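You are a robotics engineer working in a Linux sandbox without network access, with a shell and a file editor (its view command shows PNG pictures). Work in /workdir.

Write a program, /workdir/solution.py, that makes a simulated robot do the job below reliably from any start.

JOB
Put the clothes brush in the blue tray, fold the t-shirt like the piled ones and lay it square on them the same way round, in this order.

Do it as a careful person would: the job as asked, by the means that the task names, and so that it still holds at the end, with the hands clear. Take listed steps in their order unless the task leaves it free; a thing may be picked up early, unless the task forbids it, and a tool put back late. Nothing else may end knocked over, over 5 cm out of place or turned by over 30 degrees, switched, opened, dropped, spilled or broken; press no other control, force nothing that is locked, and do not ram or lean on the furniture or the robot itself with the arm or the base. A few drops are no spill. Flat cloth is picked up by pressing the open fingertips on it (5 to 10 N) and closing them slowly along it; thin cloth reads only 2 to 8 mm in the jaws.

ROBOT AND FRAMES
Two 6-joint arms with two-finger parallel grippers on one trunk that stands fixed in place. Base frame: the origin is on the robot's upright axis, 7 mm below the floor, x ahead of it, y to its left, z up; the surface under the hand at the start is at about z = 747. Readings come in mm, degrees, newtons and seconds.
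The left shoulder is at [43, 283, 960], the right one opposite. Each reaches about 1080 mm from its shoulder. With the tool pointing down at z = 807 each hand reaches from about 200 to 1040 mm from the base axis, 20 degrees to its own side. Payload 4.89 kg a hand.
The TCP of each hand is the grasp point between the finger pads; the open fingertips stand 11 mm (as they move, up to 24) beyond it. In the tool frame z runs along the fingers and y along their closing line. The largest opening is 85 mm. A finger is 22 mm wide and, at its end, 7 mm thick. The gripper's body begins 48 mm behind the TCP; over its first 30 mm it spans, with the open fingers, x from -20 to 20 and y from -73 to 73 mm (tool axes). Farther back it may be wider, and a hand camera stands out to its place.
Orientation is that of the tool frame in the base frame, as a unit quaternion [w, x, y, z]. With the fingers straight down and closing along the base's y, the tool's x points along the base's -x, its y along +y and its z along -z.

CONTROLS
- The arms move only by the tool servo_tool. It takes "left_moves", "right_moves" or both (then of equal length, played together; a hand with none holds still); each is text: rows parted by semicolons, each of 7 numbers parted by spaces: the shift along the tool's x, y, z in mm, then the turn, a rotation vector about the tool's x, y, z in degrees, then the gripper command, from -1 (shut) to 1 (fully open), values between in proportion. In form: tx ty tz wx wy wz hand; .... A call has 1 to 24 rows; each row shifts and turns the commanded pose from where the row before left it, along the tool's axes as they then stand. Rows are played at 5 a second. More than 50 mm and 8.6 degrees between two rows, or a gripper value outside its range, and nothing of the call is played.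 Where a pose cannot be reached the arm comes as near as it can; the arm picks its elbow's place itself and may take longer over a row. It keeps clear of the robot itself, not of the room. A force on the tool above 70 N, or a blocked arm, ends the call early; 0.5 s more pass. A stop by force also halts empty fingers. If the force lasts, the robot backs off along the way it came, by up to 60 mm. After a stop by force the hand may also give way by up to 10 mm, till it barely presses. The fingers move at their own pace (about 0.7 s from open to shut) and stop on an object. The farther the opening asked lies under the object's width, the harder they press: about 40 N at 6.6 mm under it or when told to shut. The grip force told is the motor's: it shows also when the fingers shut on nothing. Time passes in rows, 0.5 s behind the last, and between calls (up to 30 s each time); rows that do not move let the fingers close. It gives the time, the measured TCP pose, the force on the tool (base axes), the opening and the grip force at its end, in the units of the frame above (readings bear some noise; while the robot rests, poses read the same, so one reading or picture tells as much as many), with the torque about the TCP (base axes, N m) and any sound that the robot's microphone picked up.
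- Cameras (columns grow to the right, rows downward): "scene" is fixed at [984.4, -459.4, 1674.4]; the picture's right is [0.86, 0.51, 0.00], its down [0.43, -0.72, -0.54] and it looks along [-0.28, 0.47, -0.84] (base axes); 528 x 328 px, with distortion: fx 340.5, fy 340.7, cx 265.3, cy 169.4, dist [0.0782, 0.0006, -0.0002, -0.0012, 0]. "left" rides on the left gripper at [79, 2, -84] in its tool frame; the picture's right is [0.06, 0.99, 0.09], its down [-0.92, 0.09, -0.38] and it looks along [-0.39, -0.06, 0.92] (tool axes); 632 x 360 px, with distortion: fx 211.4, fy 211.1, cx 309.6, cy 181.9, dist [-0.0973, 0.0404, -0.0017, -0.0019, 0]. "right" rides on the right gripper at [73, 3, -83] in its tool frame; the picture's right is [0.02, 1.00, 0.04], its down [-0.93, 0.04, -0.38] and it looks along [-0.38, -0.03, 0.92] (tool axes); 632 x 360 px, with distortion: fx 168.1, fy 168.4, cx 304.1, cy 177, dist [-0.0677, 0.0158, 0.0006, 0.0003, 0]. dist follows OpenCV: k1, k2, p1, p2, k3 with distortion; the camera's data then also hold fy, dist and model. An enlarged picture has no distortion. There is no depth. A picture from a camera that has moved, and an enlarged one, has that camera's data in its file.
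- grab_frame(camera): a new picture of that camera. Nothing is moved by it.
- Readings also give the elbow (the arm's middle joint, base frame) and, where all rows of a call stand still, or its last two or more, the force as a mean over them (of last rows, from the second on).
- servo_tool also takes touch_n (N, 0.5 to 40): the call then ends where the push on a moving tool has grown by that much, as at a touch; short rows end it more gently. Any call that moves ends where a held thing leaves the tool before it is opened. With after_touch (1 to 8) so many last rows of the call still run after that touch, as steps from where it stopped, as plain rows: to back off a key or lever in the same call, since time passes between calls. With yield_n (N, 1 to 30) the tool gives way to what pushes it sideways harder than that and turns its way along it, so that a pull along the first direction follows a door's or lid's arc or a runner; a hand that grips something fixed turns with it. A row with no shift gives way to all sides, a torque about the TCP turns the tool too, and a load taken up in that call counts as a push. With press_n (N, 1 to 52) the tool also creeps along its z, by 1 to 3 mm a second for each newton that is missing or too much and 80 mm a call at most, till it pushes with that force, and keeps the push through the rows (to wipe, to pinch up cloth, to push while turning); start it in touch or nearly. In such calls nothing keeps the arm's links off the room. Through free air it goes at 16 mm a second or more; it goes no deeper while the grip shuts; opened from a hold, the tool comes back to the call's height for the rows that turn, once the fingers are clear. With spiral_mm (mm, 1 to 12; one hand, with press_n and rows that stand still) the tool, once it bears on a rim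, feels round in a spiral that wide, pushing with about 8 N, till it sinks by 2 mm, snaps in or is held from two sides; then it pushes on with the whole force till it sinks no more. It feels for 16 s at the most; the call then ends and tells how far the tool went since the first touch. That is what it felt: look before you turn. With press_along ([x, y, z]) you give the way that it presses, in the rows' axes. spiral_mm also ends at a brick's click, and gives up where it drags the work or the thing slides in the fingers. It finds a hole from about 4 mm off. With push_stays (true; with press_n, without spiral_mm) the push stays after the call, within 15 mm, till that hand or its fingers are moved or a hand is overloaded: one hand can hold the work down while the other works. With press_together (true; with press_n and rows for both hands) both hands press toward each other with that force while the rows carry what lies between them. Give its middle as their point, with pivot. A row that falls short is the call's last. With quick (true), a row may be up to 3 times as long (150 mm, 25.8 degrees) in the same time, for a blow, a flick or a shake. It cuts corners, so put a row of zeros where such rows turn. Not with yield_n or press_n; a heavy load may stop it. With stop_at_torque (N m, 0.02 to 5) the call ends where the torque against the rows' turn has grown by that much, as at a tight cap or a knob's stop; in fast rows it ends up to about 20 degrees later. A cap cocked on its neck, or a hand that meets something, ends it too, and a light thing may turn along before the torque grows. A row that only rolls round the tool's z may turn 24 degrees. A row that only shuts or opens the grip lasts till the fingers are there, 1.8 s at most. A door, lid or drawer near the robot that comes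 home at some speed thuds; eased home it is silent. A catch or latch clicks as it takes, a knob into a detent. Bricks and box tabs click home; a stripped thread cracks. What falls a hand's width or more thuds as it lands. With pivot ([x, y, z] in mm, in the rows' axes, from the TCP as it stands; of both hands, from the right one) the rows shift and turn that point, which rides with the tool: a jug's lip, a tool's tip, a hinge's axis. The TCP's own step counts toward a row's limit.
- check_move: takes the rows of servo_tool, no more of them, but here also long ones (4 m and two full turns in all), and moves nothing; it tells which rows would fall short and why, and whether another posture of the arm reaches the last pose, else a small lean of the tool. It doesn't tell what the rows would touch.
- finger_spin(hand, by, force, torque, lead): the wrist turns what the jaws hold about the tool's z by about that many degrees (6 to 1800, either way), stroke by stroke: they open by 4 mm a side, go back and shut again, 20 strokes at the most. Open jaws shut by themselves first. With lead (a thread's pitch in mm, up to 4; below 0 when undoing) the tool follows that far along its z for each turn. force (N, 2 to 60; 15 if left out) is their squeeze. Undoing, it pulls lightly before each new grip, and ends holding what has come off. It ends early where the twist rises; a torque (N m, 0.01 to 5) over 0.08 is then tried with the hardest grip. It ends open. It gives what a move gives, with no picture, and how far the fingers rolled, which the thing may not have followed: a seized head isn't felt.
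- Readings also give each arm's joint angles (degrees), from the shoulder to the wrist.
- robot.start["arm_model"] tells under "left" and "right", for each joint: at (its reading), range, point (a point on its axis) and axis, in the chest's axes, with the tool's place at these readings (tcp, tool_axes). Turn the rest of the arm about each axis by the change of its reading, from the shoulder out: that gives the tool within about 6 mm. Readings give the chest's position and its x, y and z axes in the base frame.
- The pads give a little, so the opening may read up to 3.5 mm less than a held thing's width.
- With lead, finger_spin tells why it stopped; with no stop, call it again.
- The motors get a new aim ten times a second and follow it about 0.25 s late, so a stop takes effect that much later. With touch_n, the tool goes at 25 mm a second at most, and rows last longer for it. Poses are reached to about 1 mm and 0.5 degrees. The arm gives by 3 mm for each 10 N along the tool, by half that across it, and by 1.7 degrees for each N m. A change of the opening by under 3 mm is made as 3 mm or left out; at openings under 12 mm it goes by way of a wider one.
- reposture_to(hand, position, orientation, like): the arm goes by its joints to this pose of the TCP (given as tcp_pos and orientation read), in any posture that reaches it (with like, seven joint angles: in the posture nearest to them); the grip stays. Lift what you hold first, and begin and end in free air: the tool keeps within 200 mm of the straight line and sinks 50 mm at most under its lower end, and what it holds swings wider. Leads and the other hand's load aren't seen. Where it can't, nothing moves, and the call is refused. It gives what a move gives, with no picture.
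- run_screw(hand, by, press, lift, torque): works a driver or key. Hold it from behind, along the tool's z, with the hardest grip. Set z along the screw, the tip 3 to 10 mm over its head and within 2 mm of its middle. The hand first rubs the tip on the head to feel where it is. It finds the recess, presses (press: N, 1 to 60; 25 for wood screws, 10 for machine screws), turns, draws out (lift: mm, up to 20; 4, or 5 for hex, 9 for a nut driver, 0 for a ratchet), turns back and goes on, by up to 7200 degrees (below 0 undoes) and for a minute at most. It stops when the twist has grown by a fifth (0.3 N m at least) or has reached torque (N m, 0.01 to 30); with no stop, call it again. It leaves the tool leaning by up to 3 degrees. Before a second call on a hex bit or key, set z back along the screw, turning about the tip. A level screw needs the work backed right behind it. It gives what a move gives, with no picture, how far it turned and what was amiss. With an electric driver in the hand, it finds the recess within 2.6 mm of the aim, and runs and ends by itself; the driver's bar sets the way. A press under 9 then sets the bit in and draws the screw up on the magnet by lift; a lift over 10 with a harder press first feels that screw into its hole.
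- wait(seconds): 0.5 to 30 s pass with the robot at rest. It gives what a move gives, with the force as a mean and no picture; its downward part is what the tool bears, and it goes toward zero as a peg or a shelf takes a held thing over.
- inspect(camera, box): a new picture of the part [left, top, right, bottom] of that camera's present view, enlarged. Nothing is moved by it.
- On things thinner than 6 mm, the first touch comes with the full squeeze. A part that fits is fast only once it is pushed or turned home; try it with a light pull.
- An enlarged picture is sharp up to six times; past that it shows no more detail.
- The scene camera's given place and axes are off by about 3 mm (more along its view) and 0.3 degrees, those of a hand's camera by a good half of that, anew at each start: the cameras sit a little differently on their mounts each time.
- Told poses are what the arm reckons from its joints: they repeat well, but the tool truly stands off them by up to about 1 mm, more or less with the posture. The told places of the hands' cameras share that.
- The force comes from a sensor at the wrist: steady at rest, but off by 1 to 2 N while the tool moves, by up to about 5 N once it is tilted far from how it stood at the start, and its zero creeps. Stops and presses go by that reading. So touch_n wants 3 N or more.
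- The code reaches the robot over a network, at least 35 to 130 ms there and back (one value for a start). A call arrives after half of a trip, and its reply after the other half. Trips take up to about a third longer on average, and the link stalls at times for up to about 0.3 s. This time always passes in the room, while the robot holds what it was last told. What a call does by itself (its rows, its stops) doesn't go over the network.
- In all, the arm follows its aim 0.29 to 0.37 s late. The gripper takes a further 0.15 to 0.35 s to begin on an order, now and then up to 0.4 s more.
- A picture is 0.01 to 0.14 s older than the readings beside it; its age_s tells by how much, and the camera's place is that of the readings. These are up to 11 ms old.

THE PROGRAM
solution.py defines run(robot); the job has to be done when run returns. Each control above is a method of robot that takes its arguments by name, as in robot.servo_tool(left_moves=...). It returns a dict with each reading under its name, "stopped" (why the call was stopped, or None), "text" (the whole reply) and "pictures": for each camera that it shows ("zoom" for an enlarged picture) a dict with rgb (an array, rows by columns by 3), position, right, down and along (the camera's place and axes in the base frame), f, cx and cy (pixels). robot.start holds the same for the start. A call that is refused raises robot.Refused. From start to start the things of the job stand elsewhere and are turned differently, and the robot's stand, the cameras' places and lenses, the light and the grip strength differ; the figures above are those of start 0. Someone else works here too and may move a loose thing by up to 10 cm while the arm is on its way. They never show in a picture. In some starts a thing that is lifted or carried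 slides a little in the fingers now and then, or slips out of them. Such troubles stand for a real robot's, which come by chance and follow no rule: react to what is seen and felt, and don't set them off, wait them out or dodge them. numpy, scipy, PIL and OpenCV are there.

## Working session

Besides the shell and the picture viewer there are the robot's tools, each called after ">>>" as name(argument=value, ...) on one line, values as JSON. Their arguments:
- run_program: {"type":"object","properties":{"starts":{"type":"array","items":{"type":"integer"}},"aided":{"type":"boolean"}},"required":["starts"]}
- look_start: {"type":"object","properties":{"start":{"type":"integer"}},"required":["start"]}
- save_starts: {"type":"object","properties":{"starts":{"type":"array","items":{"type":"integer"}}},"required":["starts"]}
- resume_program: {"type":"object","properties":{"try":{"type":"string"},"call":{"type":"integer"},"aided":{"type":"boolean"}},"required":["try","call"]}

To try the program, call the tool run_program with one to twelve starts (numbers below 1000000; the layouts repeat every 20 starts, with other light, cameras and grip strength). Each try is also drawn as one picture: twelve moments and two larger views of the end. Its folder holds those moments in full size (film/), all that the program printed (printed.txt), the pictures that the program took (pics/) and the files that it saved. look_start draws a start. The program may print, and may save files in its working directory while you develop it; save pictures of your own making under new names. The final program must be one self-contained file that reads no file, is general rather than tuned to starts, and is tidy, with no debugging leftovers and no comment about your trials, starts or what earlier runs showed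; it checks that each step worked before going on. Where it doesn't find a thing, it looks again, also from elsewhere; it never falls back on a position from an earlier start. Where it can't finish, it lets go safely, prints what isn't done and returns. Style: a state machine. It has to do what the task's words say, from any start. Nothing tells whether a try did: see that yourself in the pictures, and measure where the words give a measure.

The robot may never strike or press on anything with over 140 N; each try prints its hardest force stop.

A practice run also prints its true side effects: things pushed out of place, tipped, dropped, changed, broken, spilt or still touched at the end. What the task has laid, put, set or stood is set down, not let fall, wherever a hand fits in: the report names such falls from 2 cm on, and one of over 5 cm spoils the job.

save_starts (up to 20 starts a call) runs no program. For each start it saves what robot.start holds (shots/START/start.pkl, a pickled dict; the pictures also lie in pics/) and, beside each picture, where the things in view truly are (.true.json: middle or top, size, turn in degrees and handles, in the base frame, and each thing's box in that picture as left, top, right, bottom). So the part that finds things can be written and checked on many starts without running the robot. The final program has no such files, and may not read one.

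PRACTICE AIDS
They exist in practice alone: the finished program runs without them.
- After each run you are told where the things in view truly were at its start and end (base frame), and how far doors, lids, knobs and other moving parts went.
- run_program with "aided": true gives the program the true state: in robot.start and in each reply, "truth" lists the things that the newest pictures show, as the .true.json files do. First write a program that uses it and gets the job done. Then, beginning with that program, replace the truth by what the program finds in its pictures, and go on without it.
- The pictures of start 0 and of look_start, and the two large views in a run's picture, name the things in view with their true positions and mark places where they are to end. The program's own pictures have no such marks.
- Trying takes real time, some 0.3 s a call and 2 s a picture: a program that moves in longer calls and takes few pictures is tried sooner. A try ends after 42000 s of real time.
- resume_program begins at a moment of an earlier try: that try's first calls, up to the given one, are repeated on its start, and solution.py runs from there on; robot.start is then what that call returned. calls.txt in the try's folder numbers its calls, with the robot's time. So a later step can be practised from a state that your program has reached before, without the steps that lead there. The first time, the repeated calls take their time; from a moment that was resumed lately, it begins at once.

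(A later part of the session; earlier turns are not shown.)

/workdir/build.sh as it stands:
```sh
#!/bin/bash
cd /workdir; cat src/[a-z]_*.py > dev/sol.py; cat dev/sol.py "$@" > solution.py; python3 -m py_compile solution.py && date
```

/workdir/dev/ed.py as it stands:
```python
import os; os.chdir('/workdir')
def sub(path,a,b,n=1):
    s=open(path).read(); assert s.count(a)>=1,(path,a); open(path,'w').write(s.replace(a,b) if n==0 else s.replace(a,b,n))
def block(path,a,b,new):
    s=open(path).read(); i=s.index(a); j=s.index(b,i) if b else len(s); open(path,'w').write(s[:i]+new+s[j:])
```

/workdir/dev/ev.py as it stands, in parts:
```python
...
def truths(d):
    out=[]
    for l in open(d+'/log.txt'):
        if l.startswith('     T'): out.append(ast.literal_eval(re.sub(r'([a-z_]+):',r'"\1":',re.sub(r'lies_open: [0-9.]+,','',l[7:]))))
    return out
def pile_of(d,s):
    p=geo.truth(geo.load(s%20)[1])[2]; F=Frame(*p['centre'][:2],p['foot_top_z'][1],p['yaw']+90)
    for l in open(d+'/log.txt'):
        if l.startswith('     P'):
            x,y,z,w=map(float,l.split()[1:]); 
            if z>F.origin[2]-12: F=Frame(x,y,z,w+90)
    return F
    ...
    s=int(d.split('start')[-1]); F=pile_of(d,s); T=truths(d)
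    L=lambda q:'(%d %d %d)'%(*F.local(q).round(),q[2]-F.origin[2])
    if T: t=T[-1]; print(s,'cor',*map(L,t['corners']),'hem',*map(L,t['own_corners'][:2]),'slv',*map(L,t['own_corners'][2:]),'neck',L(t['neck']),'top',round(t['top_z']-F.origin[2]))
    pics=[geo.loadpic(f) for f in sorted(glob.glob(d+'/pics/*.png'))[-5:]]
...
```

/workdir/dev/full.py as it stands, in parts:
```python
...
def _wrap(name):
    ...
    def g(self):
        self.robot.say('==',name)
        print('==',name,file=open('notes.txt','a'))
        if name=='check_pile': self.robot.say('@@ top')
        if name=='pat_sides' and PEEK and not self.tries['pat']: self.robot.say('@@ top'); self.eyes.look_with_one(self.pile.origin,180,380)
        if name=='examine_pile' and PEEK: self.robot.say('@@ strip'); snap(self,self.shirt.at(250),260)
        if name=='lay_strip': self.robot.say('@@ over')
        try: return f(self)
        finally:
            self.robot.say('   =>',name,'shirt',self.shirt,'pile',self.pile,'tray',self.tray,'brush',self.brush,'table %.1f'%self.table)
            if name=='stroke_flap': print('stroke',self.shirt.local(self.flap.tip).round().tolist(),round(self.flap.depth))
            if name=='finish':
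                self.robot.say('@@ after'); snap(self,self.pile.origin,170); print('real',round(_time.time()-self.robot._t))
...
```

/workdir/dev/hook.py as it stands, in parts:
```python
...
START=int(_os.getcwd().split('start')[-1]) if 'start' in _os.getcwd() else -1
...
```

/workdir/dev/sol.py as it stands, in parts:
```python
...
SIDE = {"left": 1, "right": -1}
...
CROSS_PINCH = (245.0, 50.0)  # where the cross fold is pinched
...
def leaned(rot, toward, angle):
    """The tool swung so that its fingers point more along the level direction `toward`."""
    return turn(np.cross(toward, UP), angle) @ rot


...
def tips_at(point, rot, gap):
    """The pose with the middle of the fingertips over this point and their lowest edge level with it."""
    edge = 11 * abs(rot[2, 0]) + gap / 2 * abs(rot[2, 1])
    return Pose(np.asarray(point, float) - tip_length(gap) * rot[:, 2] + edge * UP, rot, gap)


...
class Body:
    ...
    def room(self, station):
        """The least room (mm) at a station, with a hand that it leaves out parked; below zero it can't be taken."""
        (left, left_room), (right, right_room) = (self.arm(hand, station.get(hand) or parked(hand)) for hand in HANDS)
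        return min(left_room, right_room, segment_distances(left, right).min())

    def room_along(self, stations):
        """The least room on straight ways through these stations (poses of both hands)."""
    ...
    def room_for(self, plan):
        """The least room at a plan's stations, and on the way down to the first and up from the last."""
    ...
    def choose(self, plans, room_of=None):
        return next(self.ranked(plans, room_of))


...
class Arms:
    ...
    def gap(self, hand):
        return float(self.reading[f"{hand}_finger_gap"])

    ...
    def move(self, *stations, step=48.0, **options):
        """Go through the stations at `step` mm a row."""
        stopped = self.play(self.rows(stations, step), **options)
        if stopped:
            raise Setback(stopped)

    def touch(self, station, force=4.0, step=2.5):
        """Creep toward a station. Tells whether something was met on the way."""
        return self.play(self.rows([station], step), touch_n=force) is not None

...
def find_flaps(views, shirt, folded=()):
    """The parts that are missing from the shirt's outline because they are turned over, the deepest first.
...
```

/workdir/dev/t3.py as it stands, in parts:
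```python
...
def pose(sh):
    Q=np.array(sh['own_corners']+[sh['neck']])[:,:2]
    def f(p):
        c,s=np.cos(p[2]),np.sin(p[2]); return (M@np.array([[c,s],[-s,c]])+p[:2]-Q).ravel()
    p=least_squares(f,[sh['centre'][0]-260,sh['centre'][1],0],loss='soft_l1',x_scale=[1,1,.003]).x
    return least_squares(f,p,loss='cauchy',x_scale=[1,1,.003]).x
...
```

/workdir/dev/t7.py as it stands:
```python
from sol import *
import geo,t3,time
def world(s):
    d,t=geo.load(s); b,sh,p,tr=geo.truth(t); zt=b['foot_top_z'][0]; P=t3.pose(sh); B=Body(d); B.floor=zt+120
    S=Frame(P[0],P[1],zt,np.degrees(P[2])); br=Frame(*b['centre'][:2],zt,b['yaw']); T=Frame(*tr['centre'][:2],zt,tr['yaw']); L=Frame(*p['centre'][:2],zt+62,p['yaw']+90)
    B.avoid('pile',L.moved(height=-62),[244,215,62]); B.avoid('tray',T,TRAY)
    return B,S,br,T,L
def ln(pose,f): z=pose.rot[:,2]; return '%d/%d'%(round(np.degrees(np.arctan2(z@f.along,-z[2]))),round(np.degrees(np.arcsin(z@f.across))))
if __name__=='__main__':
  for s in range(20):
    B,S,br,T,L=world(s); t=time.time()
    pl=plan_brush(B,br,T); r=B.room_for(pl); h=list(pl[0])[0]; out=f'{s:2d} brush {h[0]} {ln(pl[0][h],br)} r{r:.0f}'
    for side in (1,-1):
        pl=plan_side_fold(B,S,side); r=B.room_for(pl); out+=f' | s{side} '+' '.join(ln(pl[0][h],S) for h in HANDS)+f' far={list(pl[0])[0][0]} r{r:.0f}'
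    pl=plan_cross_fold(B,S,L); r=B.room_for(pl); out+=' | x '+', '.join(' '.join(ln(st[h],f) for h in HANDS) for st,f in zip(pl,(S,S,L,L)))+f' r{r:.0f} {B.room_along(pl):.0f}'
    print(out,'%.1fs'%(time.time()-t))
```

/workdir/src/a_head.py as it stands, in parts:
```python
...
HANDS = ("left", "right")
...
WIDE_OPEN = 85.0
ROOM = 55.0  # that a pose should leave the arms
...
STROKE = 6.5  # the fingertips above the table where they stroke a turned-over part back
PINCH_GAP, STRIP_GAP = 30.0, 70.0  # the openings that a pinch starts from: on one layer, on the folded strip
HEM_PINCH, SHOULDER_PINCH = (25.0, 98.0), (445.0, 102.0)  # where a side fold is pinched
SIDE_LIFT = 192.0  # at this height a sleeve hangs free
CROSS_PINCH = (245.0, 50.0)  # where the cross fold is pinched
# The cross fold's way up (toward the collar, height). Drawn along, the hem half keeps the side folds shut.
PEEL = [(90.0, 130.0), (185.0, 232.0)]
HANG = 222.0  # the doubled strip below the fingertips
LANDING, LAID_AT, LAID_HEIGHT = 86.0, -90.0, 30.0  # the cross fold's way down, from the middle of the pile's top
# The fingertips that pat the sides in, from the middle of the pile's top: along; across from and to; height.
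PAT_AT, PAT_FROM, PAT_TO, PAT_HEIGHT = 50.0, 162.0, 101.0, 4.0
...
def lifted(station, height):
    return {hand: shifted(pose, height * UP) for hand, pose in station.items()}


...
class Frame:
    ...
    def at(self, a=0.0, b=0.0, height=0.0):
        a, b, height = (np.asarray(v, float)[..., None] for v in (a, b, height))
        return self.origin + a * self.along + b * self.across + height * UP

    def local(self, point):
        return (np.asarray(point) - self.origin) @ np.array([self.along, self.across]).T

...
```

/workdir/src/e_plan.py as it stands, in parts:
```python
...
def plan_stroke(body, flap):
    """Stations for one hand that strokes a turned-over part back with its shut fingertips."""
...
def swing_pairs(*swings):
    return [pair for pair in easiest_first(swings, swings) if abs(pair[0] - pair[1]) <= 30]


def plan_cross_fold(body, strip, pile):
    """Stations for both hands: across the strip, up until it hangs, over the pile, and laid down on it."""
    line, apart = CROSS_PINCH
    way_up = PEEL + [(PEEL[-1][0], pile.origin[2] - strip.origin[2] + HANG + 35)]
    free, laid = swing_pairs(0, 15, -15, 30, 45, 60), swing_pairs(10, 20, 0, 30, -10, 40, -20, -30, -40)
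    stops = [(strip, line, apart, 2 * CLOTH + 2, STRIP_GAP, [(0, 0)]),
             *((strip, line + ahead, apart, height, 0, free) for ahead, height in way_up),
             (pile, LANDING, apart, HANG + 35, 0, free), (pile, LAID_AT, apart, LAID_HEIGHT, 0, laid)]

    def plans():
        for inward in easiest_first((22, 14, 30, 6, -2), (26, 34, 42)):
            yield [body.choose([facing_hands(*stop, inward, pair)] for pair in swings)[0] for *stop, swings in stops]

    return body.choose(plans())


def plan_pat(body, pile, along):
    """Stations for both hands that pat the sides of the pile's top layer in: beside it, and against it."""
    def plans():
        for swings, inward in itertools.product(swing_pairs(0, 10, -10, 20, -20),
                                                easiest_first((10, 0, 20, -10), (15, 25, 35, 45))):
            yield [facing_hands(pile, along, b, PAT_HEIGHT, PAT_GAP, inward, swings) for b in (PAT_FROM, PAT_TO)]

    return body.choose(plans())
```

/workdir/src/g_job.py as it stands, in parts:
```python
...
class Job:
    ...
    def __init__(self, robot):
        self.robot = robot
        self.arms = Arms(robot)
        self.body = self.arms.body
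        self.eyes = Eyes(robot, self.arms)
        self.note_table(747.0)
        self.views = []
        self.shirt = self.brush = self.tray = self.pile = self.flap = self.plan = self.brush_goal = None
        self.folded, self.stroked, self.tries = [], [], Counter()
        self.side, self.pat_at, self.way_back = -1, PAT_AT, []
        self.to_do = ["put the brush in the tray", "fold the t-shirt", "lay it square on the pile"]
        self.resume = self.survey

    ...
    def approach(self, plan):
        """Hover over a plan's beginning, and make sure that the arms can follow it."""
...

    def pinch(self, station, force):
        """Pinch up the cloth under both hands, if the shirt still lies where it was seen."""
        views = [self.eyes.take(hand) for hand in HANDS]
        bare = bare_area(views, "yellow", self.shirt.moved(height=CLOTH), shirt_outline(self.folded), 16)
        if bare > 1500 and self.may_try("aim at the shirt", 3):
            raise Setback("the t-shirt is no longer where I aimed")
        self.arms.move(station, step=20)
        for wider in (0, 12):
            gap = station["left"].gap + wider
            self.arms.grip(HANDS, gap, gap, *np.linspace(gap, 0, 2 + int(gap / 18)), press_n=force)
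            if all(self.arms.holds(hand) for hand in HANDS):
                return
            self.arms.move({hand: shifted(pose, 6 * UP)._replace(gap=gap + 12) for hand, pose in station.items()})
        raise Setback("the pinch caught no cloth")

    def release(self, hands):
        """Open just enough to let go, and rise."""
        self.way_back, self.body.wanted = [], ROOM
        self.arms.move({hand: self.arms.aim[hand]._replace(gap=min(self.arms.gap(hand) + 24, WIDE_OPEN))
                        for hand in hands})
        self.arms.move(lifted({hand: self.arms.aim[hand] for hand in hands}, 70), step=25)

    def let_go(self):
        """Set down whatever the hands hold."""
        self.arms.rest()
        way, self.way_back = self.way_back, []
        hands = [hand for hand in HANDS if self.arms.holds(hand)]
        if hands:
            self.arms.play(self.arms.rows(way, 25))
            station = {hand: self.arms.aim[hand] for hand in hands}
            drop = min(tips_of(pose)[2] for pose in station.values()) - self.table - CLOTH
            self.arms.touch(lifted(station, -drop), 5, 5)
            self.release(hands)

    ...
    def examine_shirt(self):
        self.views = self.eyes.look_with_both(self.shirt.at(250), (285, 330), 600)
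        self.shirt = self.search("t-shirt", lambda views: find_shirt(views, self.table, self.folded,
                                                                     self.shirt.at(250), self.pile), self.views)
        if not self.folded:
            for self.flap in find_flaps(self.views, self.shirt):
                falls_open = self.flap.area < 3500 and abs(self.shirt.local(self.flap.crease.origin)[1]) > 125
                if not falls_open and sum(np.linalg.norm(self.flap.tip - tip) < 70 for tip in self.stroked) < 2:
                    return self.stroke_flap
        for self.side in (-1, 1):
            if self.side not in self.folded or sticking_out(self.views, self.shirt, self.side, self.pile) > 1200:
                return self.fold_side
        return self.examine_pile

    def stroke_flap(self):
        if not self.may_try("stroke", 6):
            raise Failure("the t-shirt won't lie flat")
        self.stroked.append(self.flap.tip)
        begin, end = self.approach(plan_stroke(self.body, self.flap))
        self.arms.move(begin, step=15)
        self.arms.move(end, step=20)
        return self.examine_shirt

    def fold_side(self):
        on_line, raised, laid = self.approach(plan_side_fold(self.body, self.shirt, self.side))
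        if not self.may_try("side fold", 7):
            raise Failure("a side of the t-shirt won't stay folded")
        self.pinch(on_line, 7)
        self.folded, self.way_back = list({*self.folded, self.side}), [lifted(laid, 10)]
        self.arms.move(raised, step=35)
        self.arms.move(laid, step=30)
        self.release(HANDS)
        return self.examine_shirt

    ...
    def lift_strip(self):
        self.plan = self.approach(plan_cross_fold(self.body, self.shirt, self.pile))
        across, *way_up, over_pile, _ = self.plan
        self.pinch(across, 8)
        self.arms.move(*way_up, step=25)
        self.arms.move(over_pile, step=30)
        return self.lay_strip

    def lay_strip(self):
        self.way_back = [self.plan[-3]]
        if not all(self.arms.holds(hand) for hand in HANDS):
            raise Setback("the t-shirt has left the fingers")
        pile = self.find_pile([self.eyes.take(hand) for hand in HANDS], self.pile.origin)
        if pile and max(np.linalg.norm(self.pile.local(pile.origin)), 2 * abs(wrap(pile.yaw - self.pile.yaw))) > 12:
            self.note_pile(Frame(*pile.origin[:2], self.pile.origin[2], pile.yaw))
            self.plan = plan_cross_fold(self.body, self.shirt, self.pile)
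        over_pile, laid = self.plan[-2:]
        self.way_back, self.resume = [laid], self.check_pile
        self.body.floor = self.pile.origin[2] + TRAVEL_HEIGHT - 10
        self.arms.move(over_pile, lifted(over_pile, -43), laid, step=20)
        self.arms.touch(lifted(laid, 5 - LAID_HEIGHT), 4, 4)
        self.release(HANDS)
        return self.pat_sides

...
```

View /workdir/dev/sheet2.png

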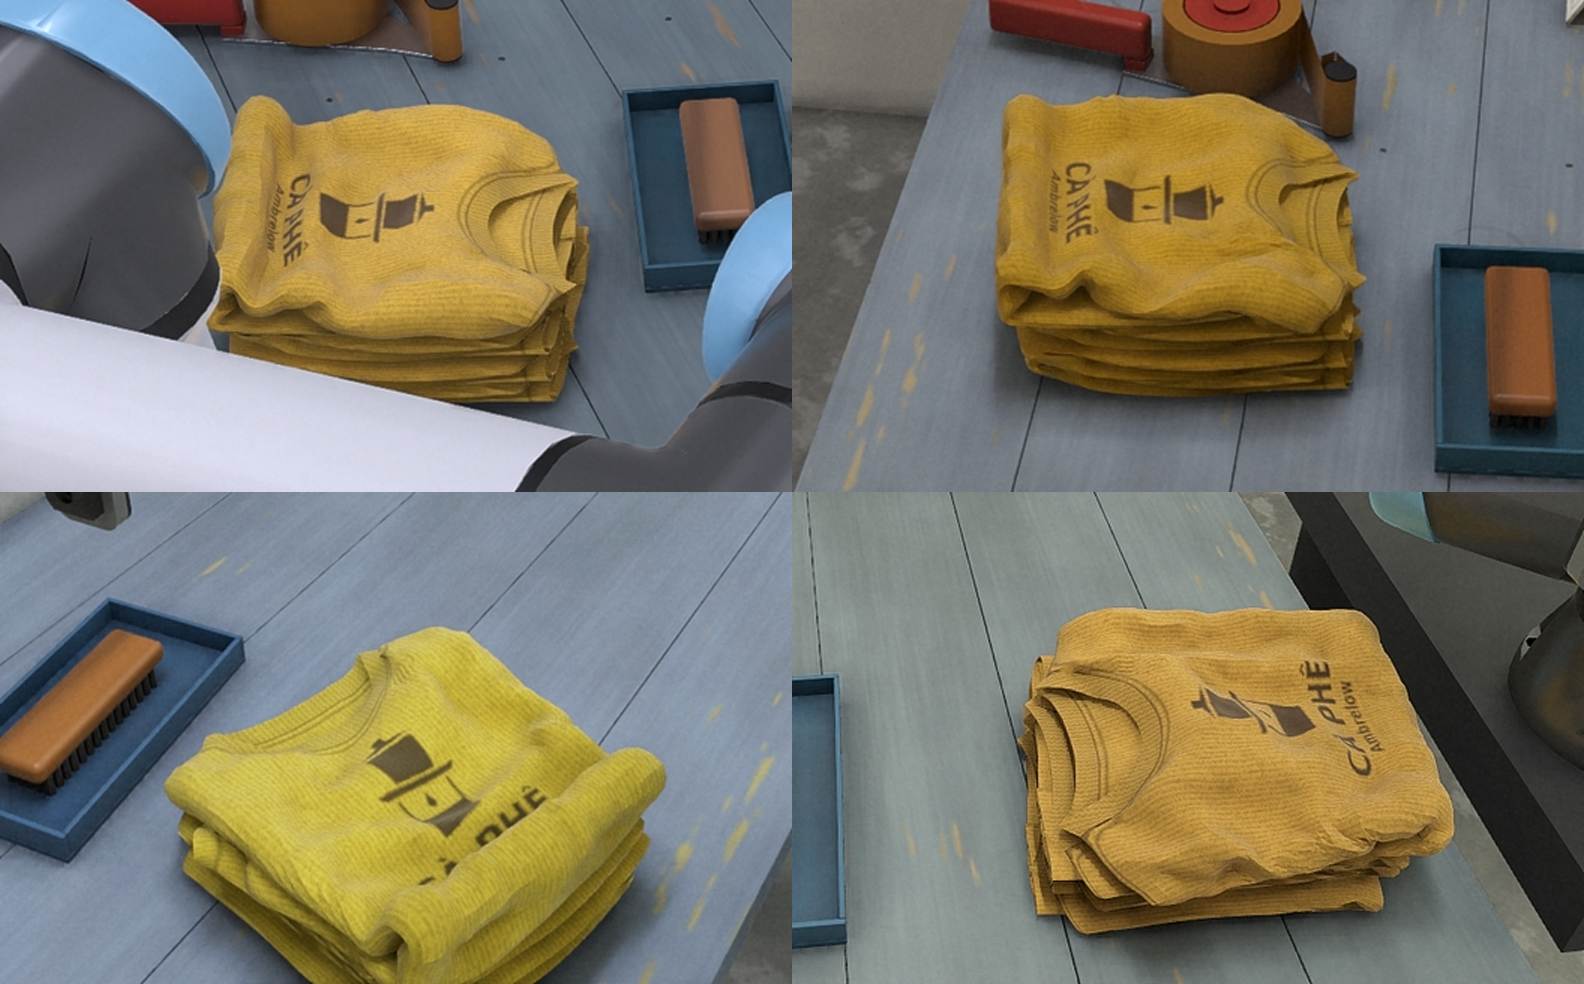

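```bash
cd /workdir/dev; python3 - <<'EOF'
from ed import *
sub('src/a_head.py',"PINCH_GAP, STRIP_GAP = 30.0, 70.0","PINCH_GAP, STRIP_GAP = 30.0, 64.0")
sub('src/a_head.py',"(25.0, 98.0), (445.0, 102.0)","(25.0, 93.0), (445.0, 98.0)")
sub('src/a_head.py',"CROSS_PINCH = (245.0, 50.0)","CROSS_PINCH = (245.0, 46.0)")
sub('src/a_head.py',"HANG = 222.0","HANG = 225.0")
sub('src/a_head.py',"""LANDING, LAID_AT, LAID_HEIGHT = 86.0, -90.0, 30.0  # the cross fold's way down, from the middle of the pile's top
""","""LANDING, LAID_AT, LAID_HEIGHT = 92.0, -84.0, 30.0  # the cross fold's way down, from the middle of the pile's top
TIPPED_AT, TIPPED_HEIGHT = -138.0, 26.0  # where the opened fingers then tip the pinched roll over to
""")
sub('src/e_plan.py','''    """Stations for both hands: across the strip, up until it hangs, over the pile, and laid down on it."""''',
'''    """Stations for both hands: across the strip, up until it hangs, over the pile, laid down, and tipped flat."""''')
sub('src/e_plan.py',"""             (pile, LANDING, apart, HANG + 35, 0, free), (pile, LAID_AT, apart, LAID_HEIGHT, 0, laid)]
""","""             (pile, LANDING, apart, HANG + 35, 0, free), (pile, LAID_AT, apart, LAID_HEIGHT, 0, laid),
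             (pile, TIPPED_AT, apart, TIPPED_HEIGHT, PINCH_GAP, swing_pairs(-10, 0, -20, -30, 10, -40, -50, -60))]
""")
sub('src/g_job.py',"across, *way_up, over_pile, _ = self.plan","across, *way_up, over_pile = self.plan[:-2]")
sub('src/g_job.py',"self.way_back = [self.plan[-3]]","self.way_back = [self.plan[-4]]")
sub('src/g_job.py',"over_pile, laid = self.plan[-2:]","over_pile, laid, tipped = self.plan[-3:]")
sub('src/g_job.py',"""        self.arms.touch(lifted(laid, 5 - LAID_HEIGHT), 4, 4)
        self.release(HANDS)
""","""        self.arms.touch(lifted(laid, 5 - LAID_HEIGHT), 4, 4)
        self.release(HANDS, tipped)
""")
block('src/g_job.py','    def release(self, hands):','    def let_go','''    def release(self, hands, *way_out):
        """Open just enough to let go, brush through any stations on the way out, and rise."""
        self.way_back, self.body.wanted = [], ROOM
        opened = {hand: self.arms.aim[hand]._replace(gap=min(self.arms.gap(hand) + 24, WIDE_OPEN)) for hand in hands}
        self.arms.move(opened)
        if way_out:
            self.arms.move(lifted(opened, 6), *way_out, step=10)
        self.arms.move(lifted({hand: self.arms.aim[hand] for hand in hands}, 70), step=25)

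''')
sub('src/g_job.py',"""        if not self.folded:
            for self.flap in find_flaps(self.views, self.shirt):
                falls_open = self.flap.area < 3500 and abs(self.shirt.local(self.flap.crease.origin)[1]) > 125
                if not falls_open and sum(np.linalg.norm(self.flap.tip - tip) < 70 for tip in self.stroked) < 2:
                    return self.stroke_flap
""","""        self.flaps = find_flaps(self.views, self.shirt, self.folded)
        if not self.folded and self.tries["stroke"] < 3 and self.stuck_flap():
            return self.stroke_flap
""")
block('src/g_job.py','    def stroke_flap(self):','    def fold_side','''    def stroke_flap(self):
        begin, end = self.approach(plan_stroke(self.body, self.stuck_flap()))
        self.tries["stroke"] += 1
        self.arms.move(begin, step=15)
        self.arms.move(end, step=20)
        return self.examine_shirt

''')
sub('src/g_job.py','''    def pinch(self, station, force):''','''    def stuck_flap(self):
        """A turned-over part that reaches a fold line; those farther out fall open when their side hangs."""
        return next((flap for flap in self.flaps if flap.area > 8000
                     or abs(self.shirt.local(flap.crease.at(-flap.depth))[1]) < SHOULDER_PINCH[1] + 15), None)

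    def pinch(self, station, force):''')
sub('src/g_job.py',"if bare > 1500 and self.may_try","if bare > 1500 + sum(flap.area for flap in self.flaps) / 2 and self.may_try")
sub('src/g_job.py',"self.pile = self.flap = self.plan","self.pile = self.plan")
sub('src/g_job.py',"self.folded, self.stroked, self.tries","self.folded, self.flaps, self.tries")
sub('dev/full.py',"""            if name=='stroke_flap': print('stroke',self.shirt.local(self.flap.tip).round().tolist(),round(self.flap.depth))\n""","")
EOF
cd ..; ./build.sh dev/hook.py dev/full.py; cd dev; grep -h find_flaps ../runs/0{17,21}*/notes.txt | sort | uniq -c | sort -rn | awk '{$1=$1};1' | tr '\n' ';'; cat > t15.py <<'EOF'
from t7 import *
for s in range(20):
    B,S,br,T,L=world(s); t=time.time()
    pl=plan_cross_fold(B,S,L); r=B.room_for(pl); print(s,', '.join(' '.join(ln(st[h],f) for h in HANDS)+' r%d'%B.room(st) for st,f in zip(pl[-3:],(L,L,L)))+f' r{r:.0f} {B.room_along(pl):.0f}','%.1fs'%(time.time()-t))
EOF
python3 t15.py
```

```text
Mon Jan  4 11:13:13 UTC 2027
16 ~ find_flaps [];2 ~ find_flaps [(71, 5526)];1 ~ find_flaps [(98, 11547)];1 ~ find_flaps [(97, 10872)];1 ~ find_flaps [(91, 11079)];1 ~ find_flaps [(90, 10944)];1 ~ find_flaps [(82, 7002)];1 ~ find_flaps [(72, 5985)];1 ~ find_flaps [(72, 5598)];1 ~ find_flaps [(71, 5571)];1 ~ find_flaps [(71, 5535)];1 ~ find_flaps [(62, 9747), (19, 774)];1 ~ find_flaps [(59, 5778)];1 ~ find_flaps [(53, 4365)];1 ~ find_flaps [(40, 1620)];1 ~ find_flaps [(32, 1611)];1 ~ find_flaps [(20, 648)];1 ~ find_flaps [(114, 14544)];1 ~ find_flaps [(114, 14481)];1 ~ find_flaps [(110, 12996)];1 ~ find_flaps [(109, 11520)];1 ~ find_flaps [(108, 11394)];1 ~ find_flaps [(106, 11142)];1 ~ find_flaps [(104, 10971)];1 ~ find_flaps [(103, 10368)];0 15/-22 45/26 r67, 10/-22 10/26 r60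, -10/-22 -10/26 r59 r55 57 0.1s
1 0/-22 0/26 r60, 0/-22 -20/26 r56, -30/-22 -50/26 r66 r55 57 0.1s
2 0/-22 15/26 r66, 0/-22 10/26 r63, -10/-22 -10/26 r59 r55 57 0.1s
3 0/-22 15/26 r66, 0/-22 10/26 r63, -10/-22 -10/26 r59 r55 57 0.1s
4 0/-22 0/26 r60, 0/-22 10/26 r63, -10/-22 -20/26 r58 r55 57 0.1s
5 0/2 30/42 r60, -40/2 -20/42 r52, -60/2 -50/42 r34 r32 34 2.3s
6 0/-22 0/26 r60, 10/-22 10/26 r55, -10/-22 -30/26 r63 r55 56 0.0s
7 0/-22 0/26 r60, 0/-22 0/26 r60, -20/-22 -50/26 r66 r55 57 0.1s
8 0/-22 15/26 r66, 0/-22 10/26 r63, -10/-22 -10/26 r59 r55 57 0.1s
9 0/-22 30/26 r67, 0/-22 0/26 r60, -30/-22 -30/26 r58 r55 57 0.1s
10 0/-6 0/42 r59, -20/-6 -30/42 r58, -60/-6 -50/42 r42 r40 42 2.5s
11 0/-22 0/26 r60, -20/-22 -10/26 r59, -40/-22 -50/26 r61 r55 57 0.1s
12 0/-22 30/26 r67, -10/-22 10/26 r67, -20/-22 -10/26 r62 r55 57 0.1s
13 0/-22 0/26 r60, -10/-22 -10/26 r59, -30/-22 -30/26 r59 r55 57 0.1s
14 0/-22 0/26 r60, 10/-22 10/26 r60, -10/-22 -10/26 r59 r55 57 0.0s
15 0/-22 30/26 r67, 10/-22 10/26 r60, -10/-22 -10/26 r59 r55 57 0.1s
16 0/-22 30/26 r67, 10/-22 10/26 r60, -10/-22 -10/26 r59 r55 57 0.0s
17 0/-22 0/26 r60, 0/-22 10/26 r63, -10/-22 -10/26 r59 r55 57 0.1s
18 0/-22 0/26 r60, 10/-22 10/26 r60, -10/-22 -10/26 r59 r55 57 0.1s
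19 15/-22 45/26 r67, 10/-22 10/26 r60, -10/-22 -10/26 r59 r55 57 0.1s
```

```bash
cd /workdir/dev; python3 - <<'EOF'
from ed import *
sub('src/e_plan.py','over the pile, laid down, and tipped flat."""','over the pile, and laid down on it."""')
sub('src/e_plan.py',"""(pile, LAID_AT, apart, LAID_HEIGHT, 0, laid),
             (pile, TIPPED_AT, apart, TIPPED_HEIGHT, PINCH_GAP, swing_pairs(-10, 0, -20, -30, 10, -40, -50, -60))]
""","""(pile, LAID_AT, apart, LAID_HEIGHT, 0, laid)]
""")
sub('src/e_plan.py','''def plan_pat(''','''def plan_tipping(body, pile, laid):
    """The station to which the opened hands push the roll that their pinch has left standing."""
    def plans():
        for short, swings in itertools.product((0, 10, 20), swing_pairs(-20, -10, -30, 0)):
            station = {hand: tips_at(pile.at(TIPPED_AT + short, SIDE[hand] * CROSS_PINCH[1], TIPPED_HEIGHT),
                                     leaned(laid[hand].rot, pile.along, swing), PINCH_GAP)
                       for hand, swing in zip(HANDS, swings)}
            if all(abs(pose.rot[2, 1]) < 0.8 for pose in station.values()):  # else a knuckle drags on the shirt
                yield [station]

    return body.choose(plans())[0]


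def plan_pat(''')
sub('src/g_job.py',"across, *way_up, over_pile = self.plan[:-2]","across, *way_up, over_pile, _ = self.plan")
sub('src/g_job.py',"self.way_back = [self.plan[-4]]","self.way_back = [self.plan[-3]]")
sub('src/g_job.py',"over_pile, laid, tipped = self.plan[-3:]","over_pile, laid = self.plan[-2:]")
sub('src/g_job.py',"self.release(HANDS, tipped)","self.release(HANDS, plan_tipping(self.body, self.pile, laid))")
EOF
cd ..; ./build.sh dev/hook.py dev/full.py; cd dev; sed -i 's/pl=plan_cross_fold(B,S,L);/pl=plan_cross_fold(B,S,L); pl.append(plan_tipping(B,L,pl[-1])); print(round(L.local(tips_of(pl[-1]["left"]))[0]),end=" ");/' t15.py; python3 t15.py; python3 - <<'EOF'
import sys; sys.path.insert(0,'/workdir/dev')
from ev import *
import glob
for d in sorted(glob.glob('/workdir/runs/021*')):
    s=int(d.split('start')[-1]); F=pile_of(d,s)
    l=[l for l in open(d+'/log.txt') if l.startswith('     T')][-1]
    t=ast.literal_eval(re.sub(r'([a-z_]+):',r'"\1":',l[7:])); L=lambda q:'(%d %d %d)'%(*F.local(q).round(),q[2]-F.origin[2])
    print(s,*map(L,t['own_corners']),[k for k in t])
EOF
```

```text
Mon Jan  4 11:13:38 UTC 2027
-138 0 15/-22 45/26 r67, 10/-22 10/26 r60, -10/-22 -10/26 r59 r55 57 0.1s
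-138 1 0/-22 0/26 r60, 0/-22 -20/26 r56, -30/-22 -50/26 r66 r55 57 0.1s
-138 2 0/-22 15/26 r66, 0/-22 10/26 r63, -20/-22 -10/26 r62 r55 57 0.1s
-138 3 0/-22 15/26 r66, 0/-22 10/26 r63, -20/-22 -10/26 r62 r55 57 0.1s
-138 4 0/-22 0/26 r60, 0/-22 10/26 r63, -20/-22 -20/26 r59 r55 57 0.1s
-118 5 0/-14 0/34 r60, -40/-14 -40/34 r60, -50/-14 -50/34 r30 r29 30 0.4s
-138 6 0/-22 0/26 r60, 10/-22 10/26 r55, -20/-22 -20/26 r59 r55 56 0.1s
-128 7 0/-22 0/26 r60, 0/-22 0/26 r60, -30/-22 -30/26 r59 r55 57 0.1s
-138 8 0/-22 15/26 r66, 0/-22 10/26 r63, -20/-22 -10/26 r62 r55 57 0.0s
-138 9 0/-22 30/26 r67, 0/-22 0/26 r60, -30/-22 -30/26 r58 r55 57 0.1s
-118 10 0/-22 0/26 r60, -30/-22 -40/26 r63, -50/-22 -50/26 r45 r44 45 0.1s
-138 11 0/-22 0/26 r60, -20/-22 -10/26 r59, -50/-22 -40/26 r59 r55 57 0.1s
-138 12 0/-22 30/26 r67, -10/-22 10/26 r67, -30/-22 -10/26 r66 r55 57 0.1s
-138 13 0/-22 0/26 r60, -10/-22 -10/26 r59, -30/-22 -30/26 r59 r55 57 0.1s
-138 14 0/-22 0/26 r60, 10/-22 10/26 r60, -10/-22 -10/26 r59 r55 57 0.0s
-138 15 0/-22 30/26 r67, 10/-22 10/26 r60, -10/-22 -10/26 r59 r55 57 0.1s
-138 16 0/-22 30/26 r67, 10/-22 10/26 r60, -10/-22 -10/26 r59 r55 57 0.0s
-138 17 0/-22 0/26 r60, 0/-22 10/26 r63, -20/-22 -10/26 r62 r55 57 0.1s
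-138 18 0/-22 0/26 r60, 10/-22 10/26 r60, -10/-22 -10/26 r59 r55 57 0.1s
-138 19 15/-22 45/26 r67, 10/-22 10/26 r60, -10/-22 -10/26 r59 r55 57 0.1s
421 (62 45 10) (66 -45 8) (19 28 5) (23 -14 9) ['corners', 'top_z', 'own_corners', 'lies_open', 'neck']
422 (-190 -210 -61) (-257 -568 -60) (140 -653 -44) (207 -191 -60) ['corners', 'top_z', 'own_corners', 'lies_open', 'neck']
423 (73 47 5) (70 -7 7) (35 25 5) (42 -36 26) ['corners', 'top_z', 'own_corners', 'lies_open', 'neck']
425 (-104 -226 -60) (-74 -590 -59) (323 -643 -60) (278 -110 -54) ['corners', 'top_z', 'own_corners', 'lies_open', 'neck']
428 (71 43 2) (66 -19 13) (24 38 9) (39 -29 36) ['corners', 'top_z', 'own_corners', 'lies_open', 'neck']
429 (86 42 11) (83 -36 4) (21 33 6) (30 -42 16) ['corners', 'top_z', 'own_corners', 'lies_open', 'neck']
430 (74 32 4) (65 -50 6) (20 18 15) (36 -4 20) ['corners', 'top_z', 'own_corners', 'lies_open', 'neck']
431 (69 53 5) (68 -131 -17) (0 21 5) (22 -14 10) ['corners', 'top_z', 'own_corners', 'lies_open', 'neck']
433 (72 71 3) (73 -45 9) (1 16 5) (24 -42 13) ['corners', 'top_z', 'own_corners', 'lies_open', 'neck']
435 (81 39 8) (74 -34 5) (35 -13 10) (53 -1 9) ['corners', 'top_z', 'own_corners', 'lies_open', 'neck']
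437 (72 74 8) (78 -42 5) (63 10 6) (36 -32 21) ['corners', 'top_z', 'own_corners', 'lies_open', 'neck']
438 (68 34 5) (73 -46 7) (29 27 10) (54 -13 11) ['corners', 'top_z', 'own_corners', 'lies_open', 'neck']
```

```bash
cd /workdir; cat > dev/var.py <<'EOF'
TIPPED_HEIGHT,LANDING={440:(26,92),447:(26,102),454:(20,92),459:(32,92),442:(20,102),445:(26,102),450:(26,92),451:(26,102),453:(32,102),441:(20,102),457:(26,102),446:(32,102)}[START]
EOF
./build.sh dev/hook.py dev/full.py dev/var.py
```

```text
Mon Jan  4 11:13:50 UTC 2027
```

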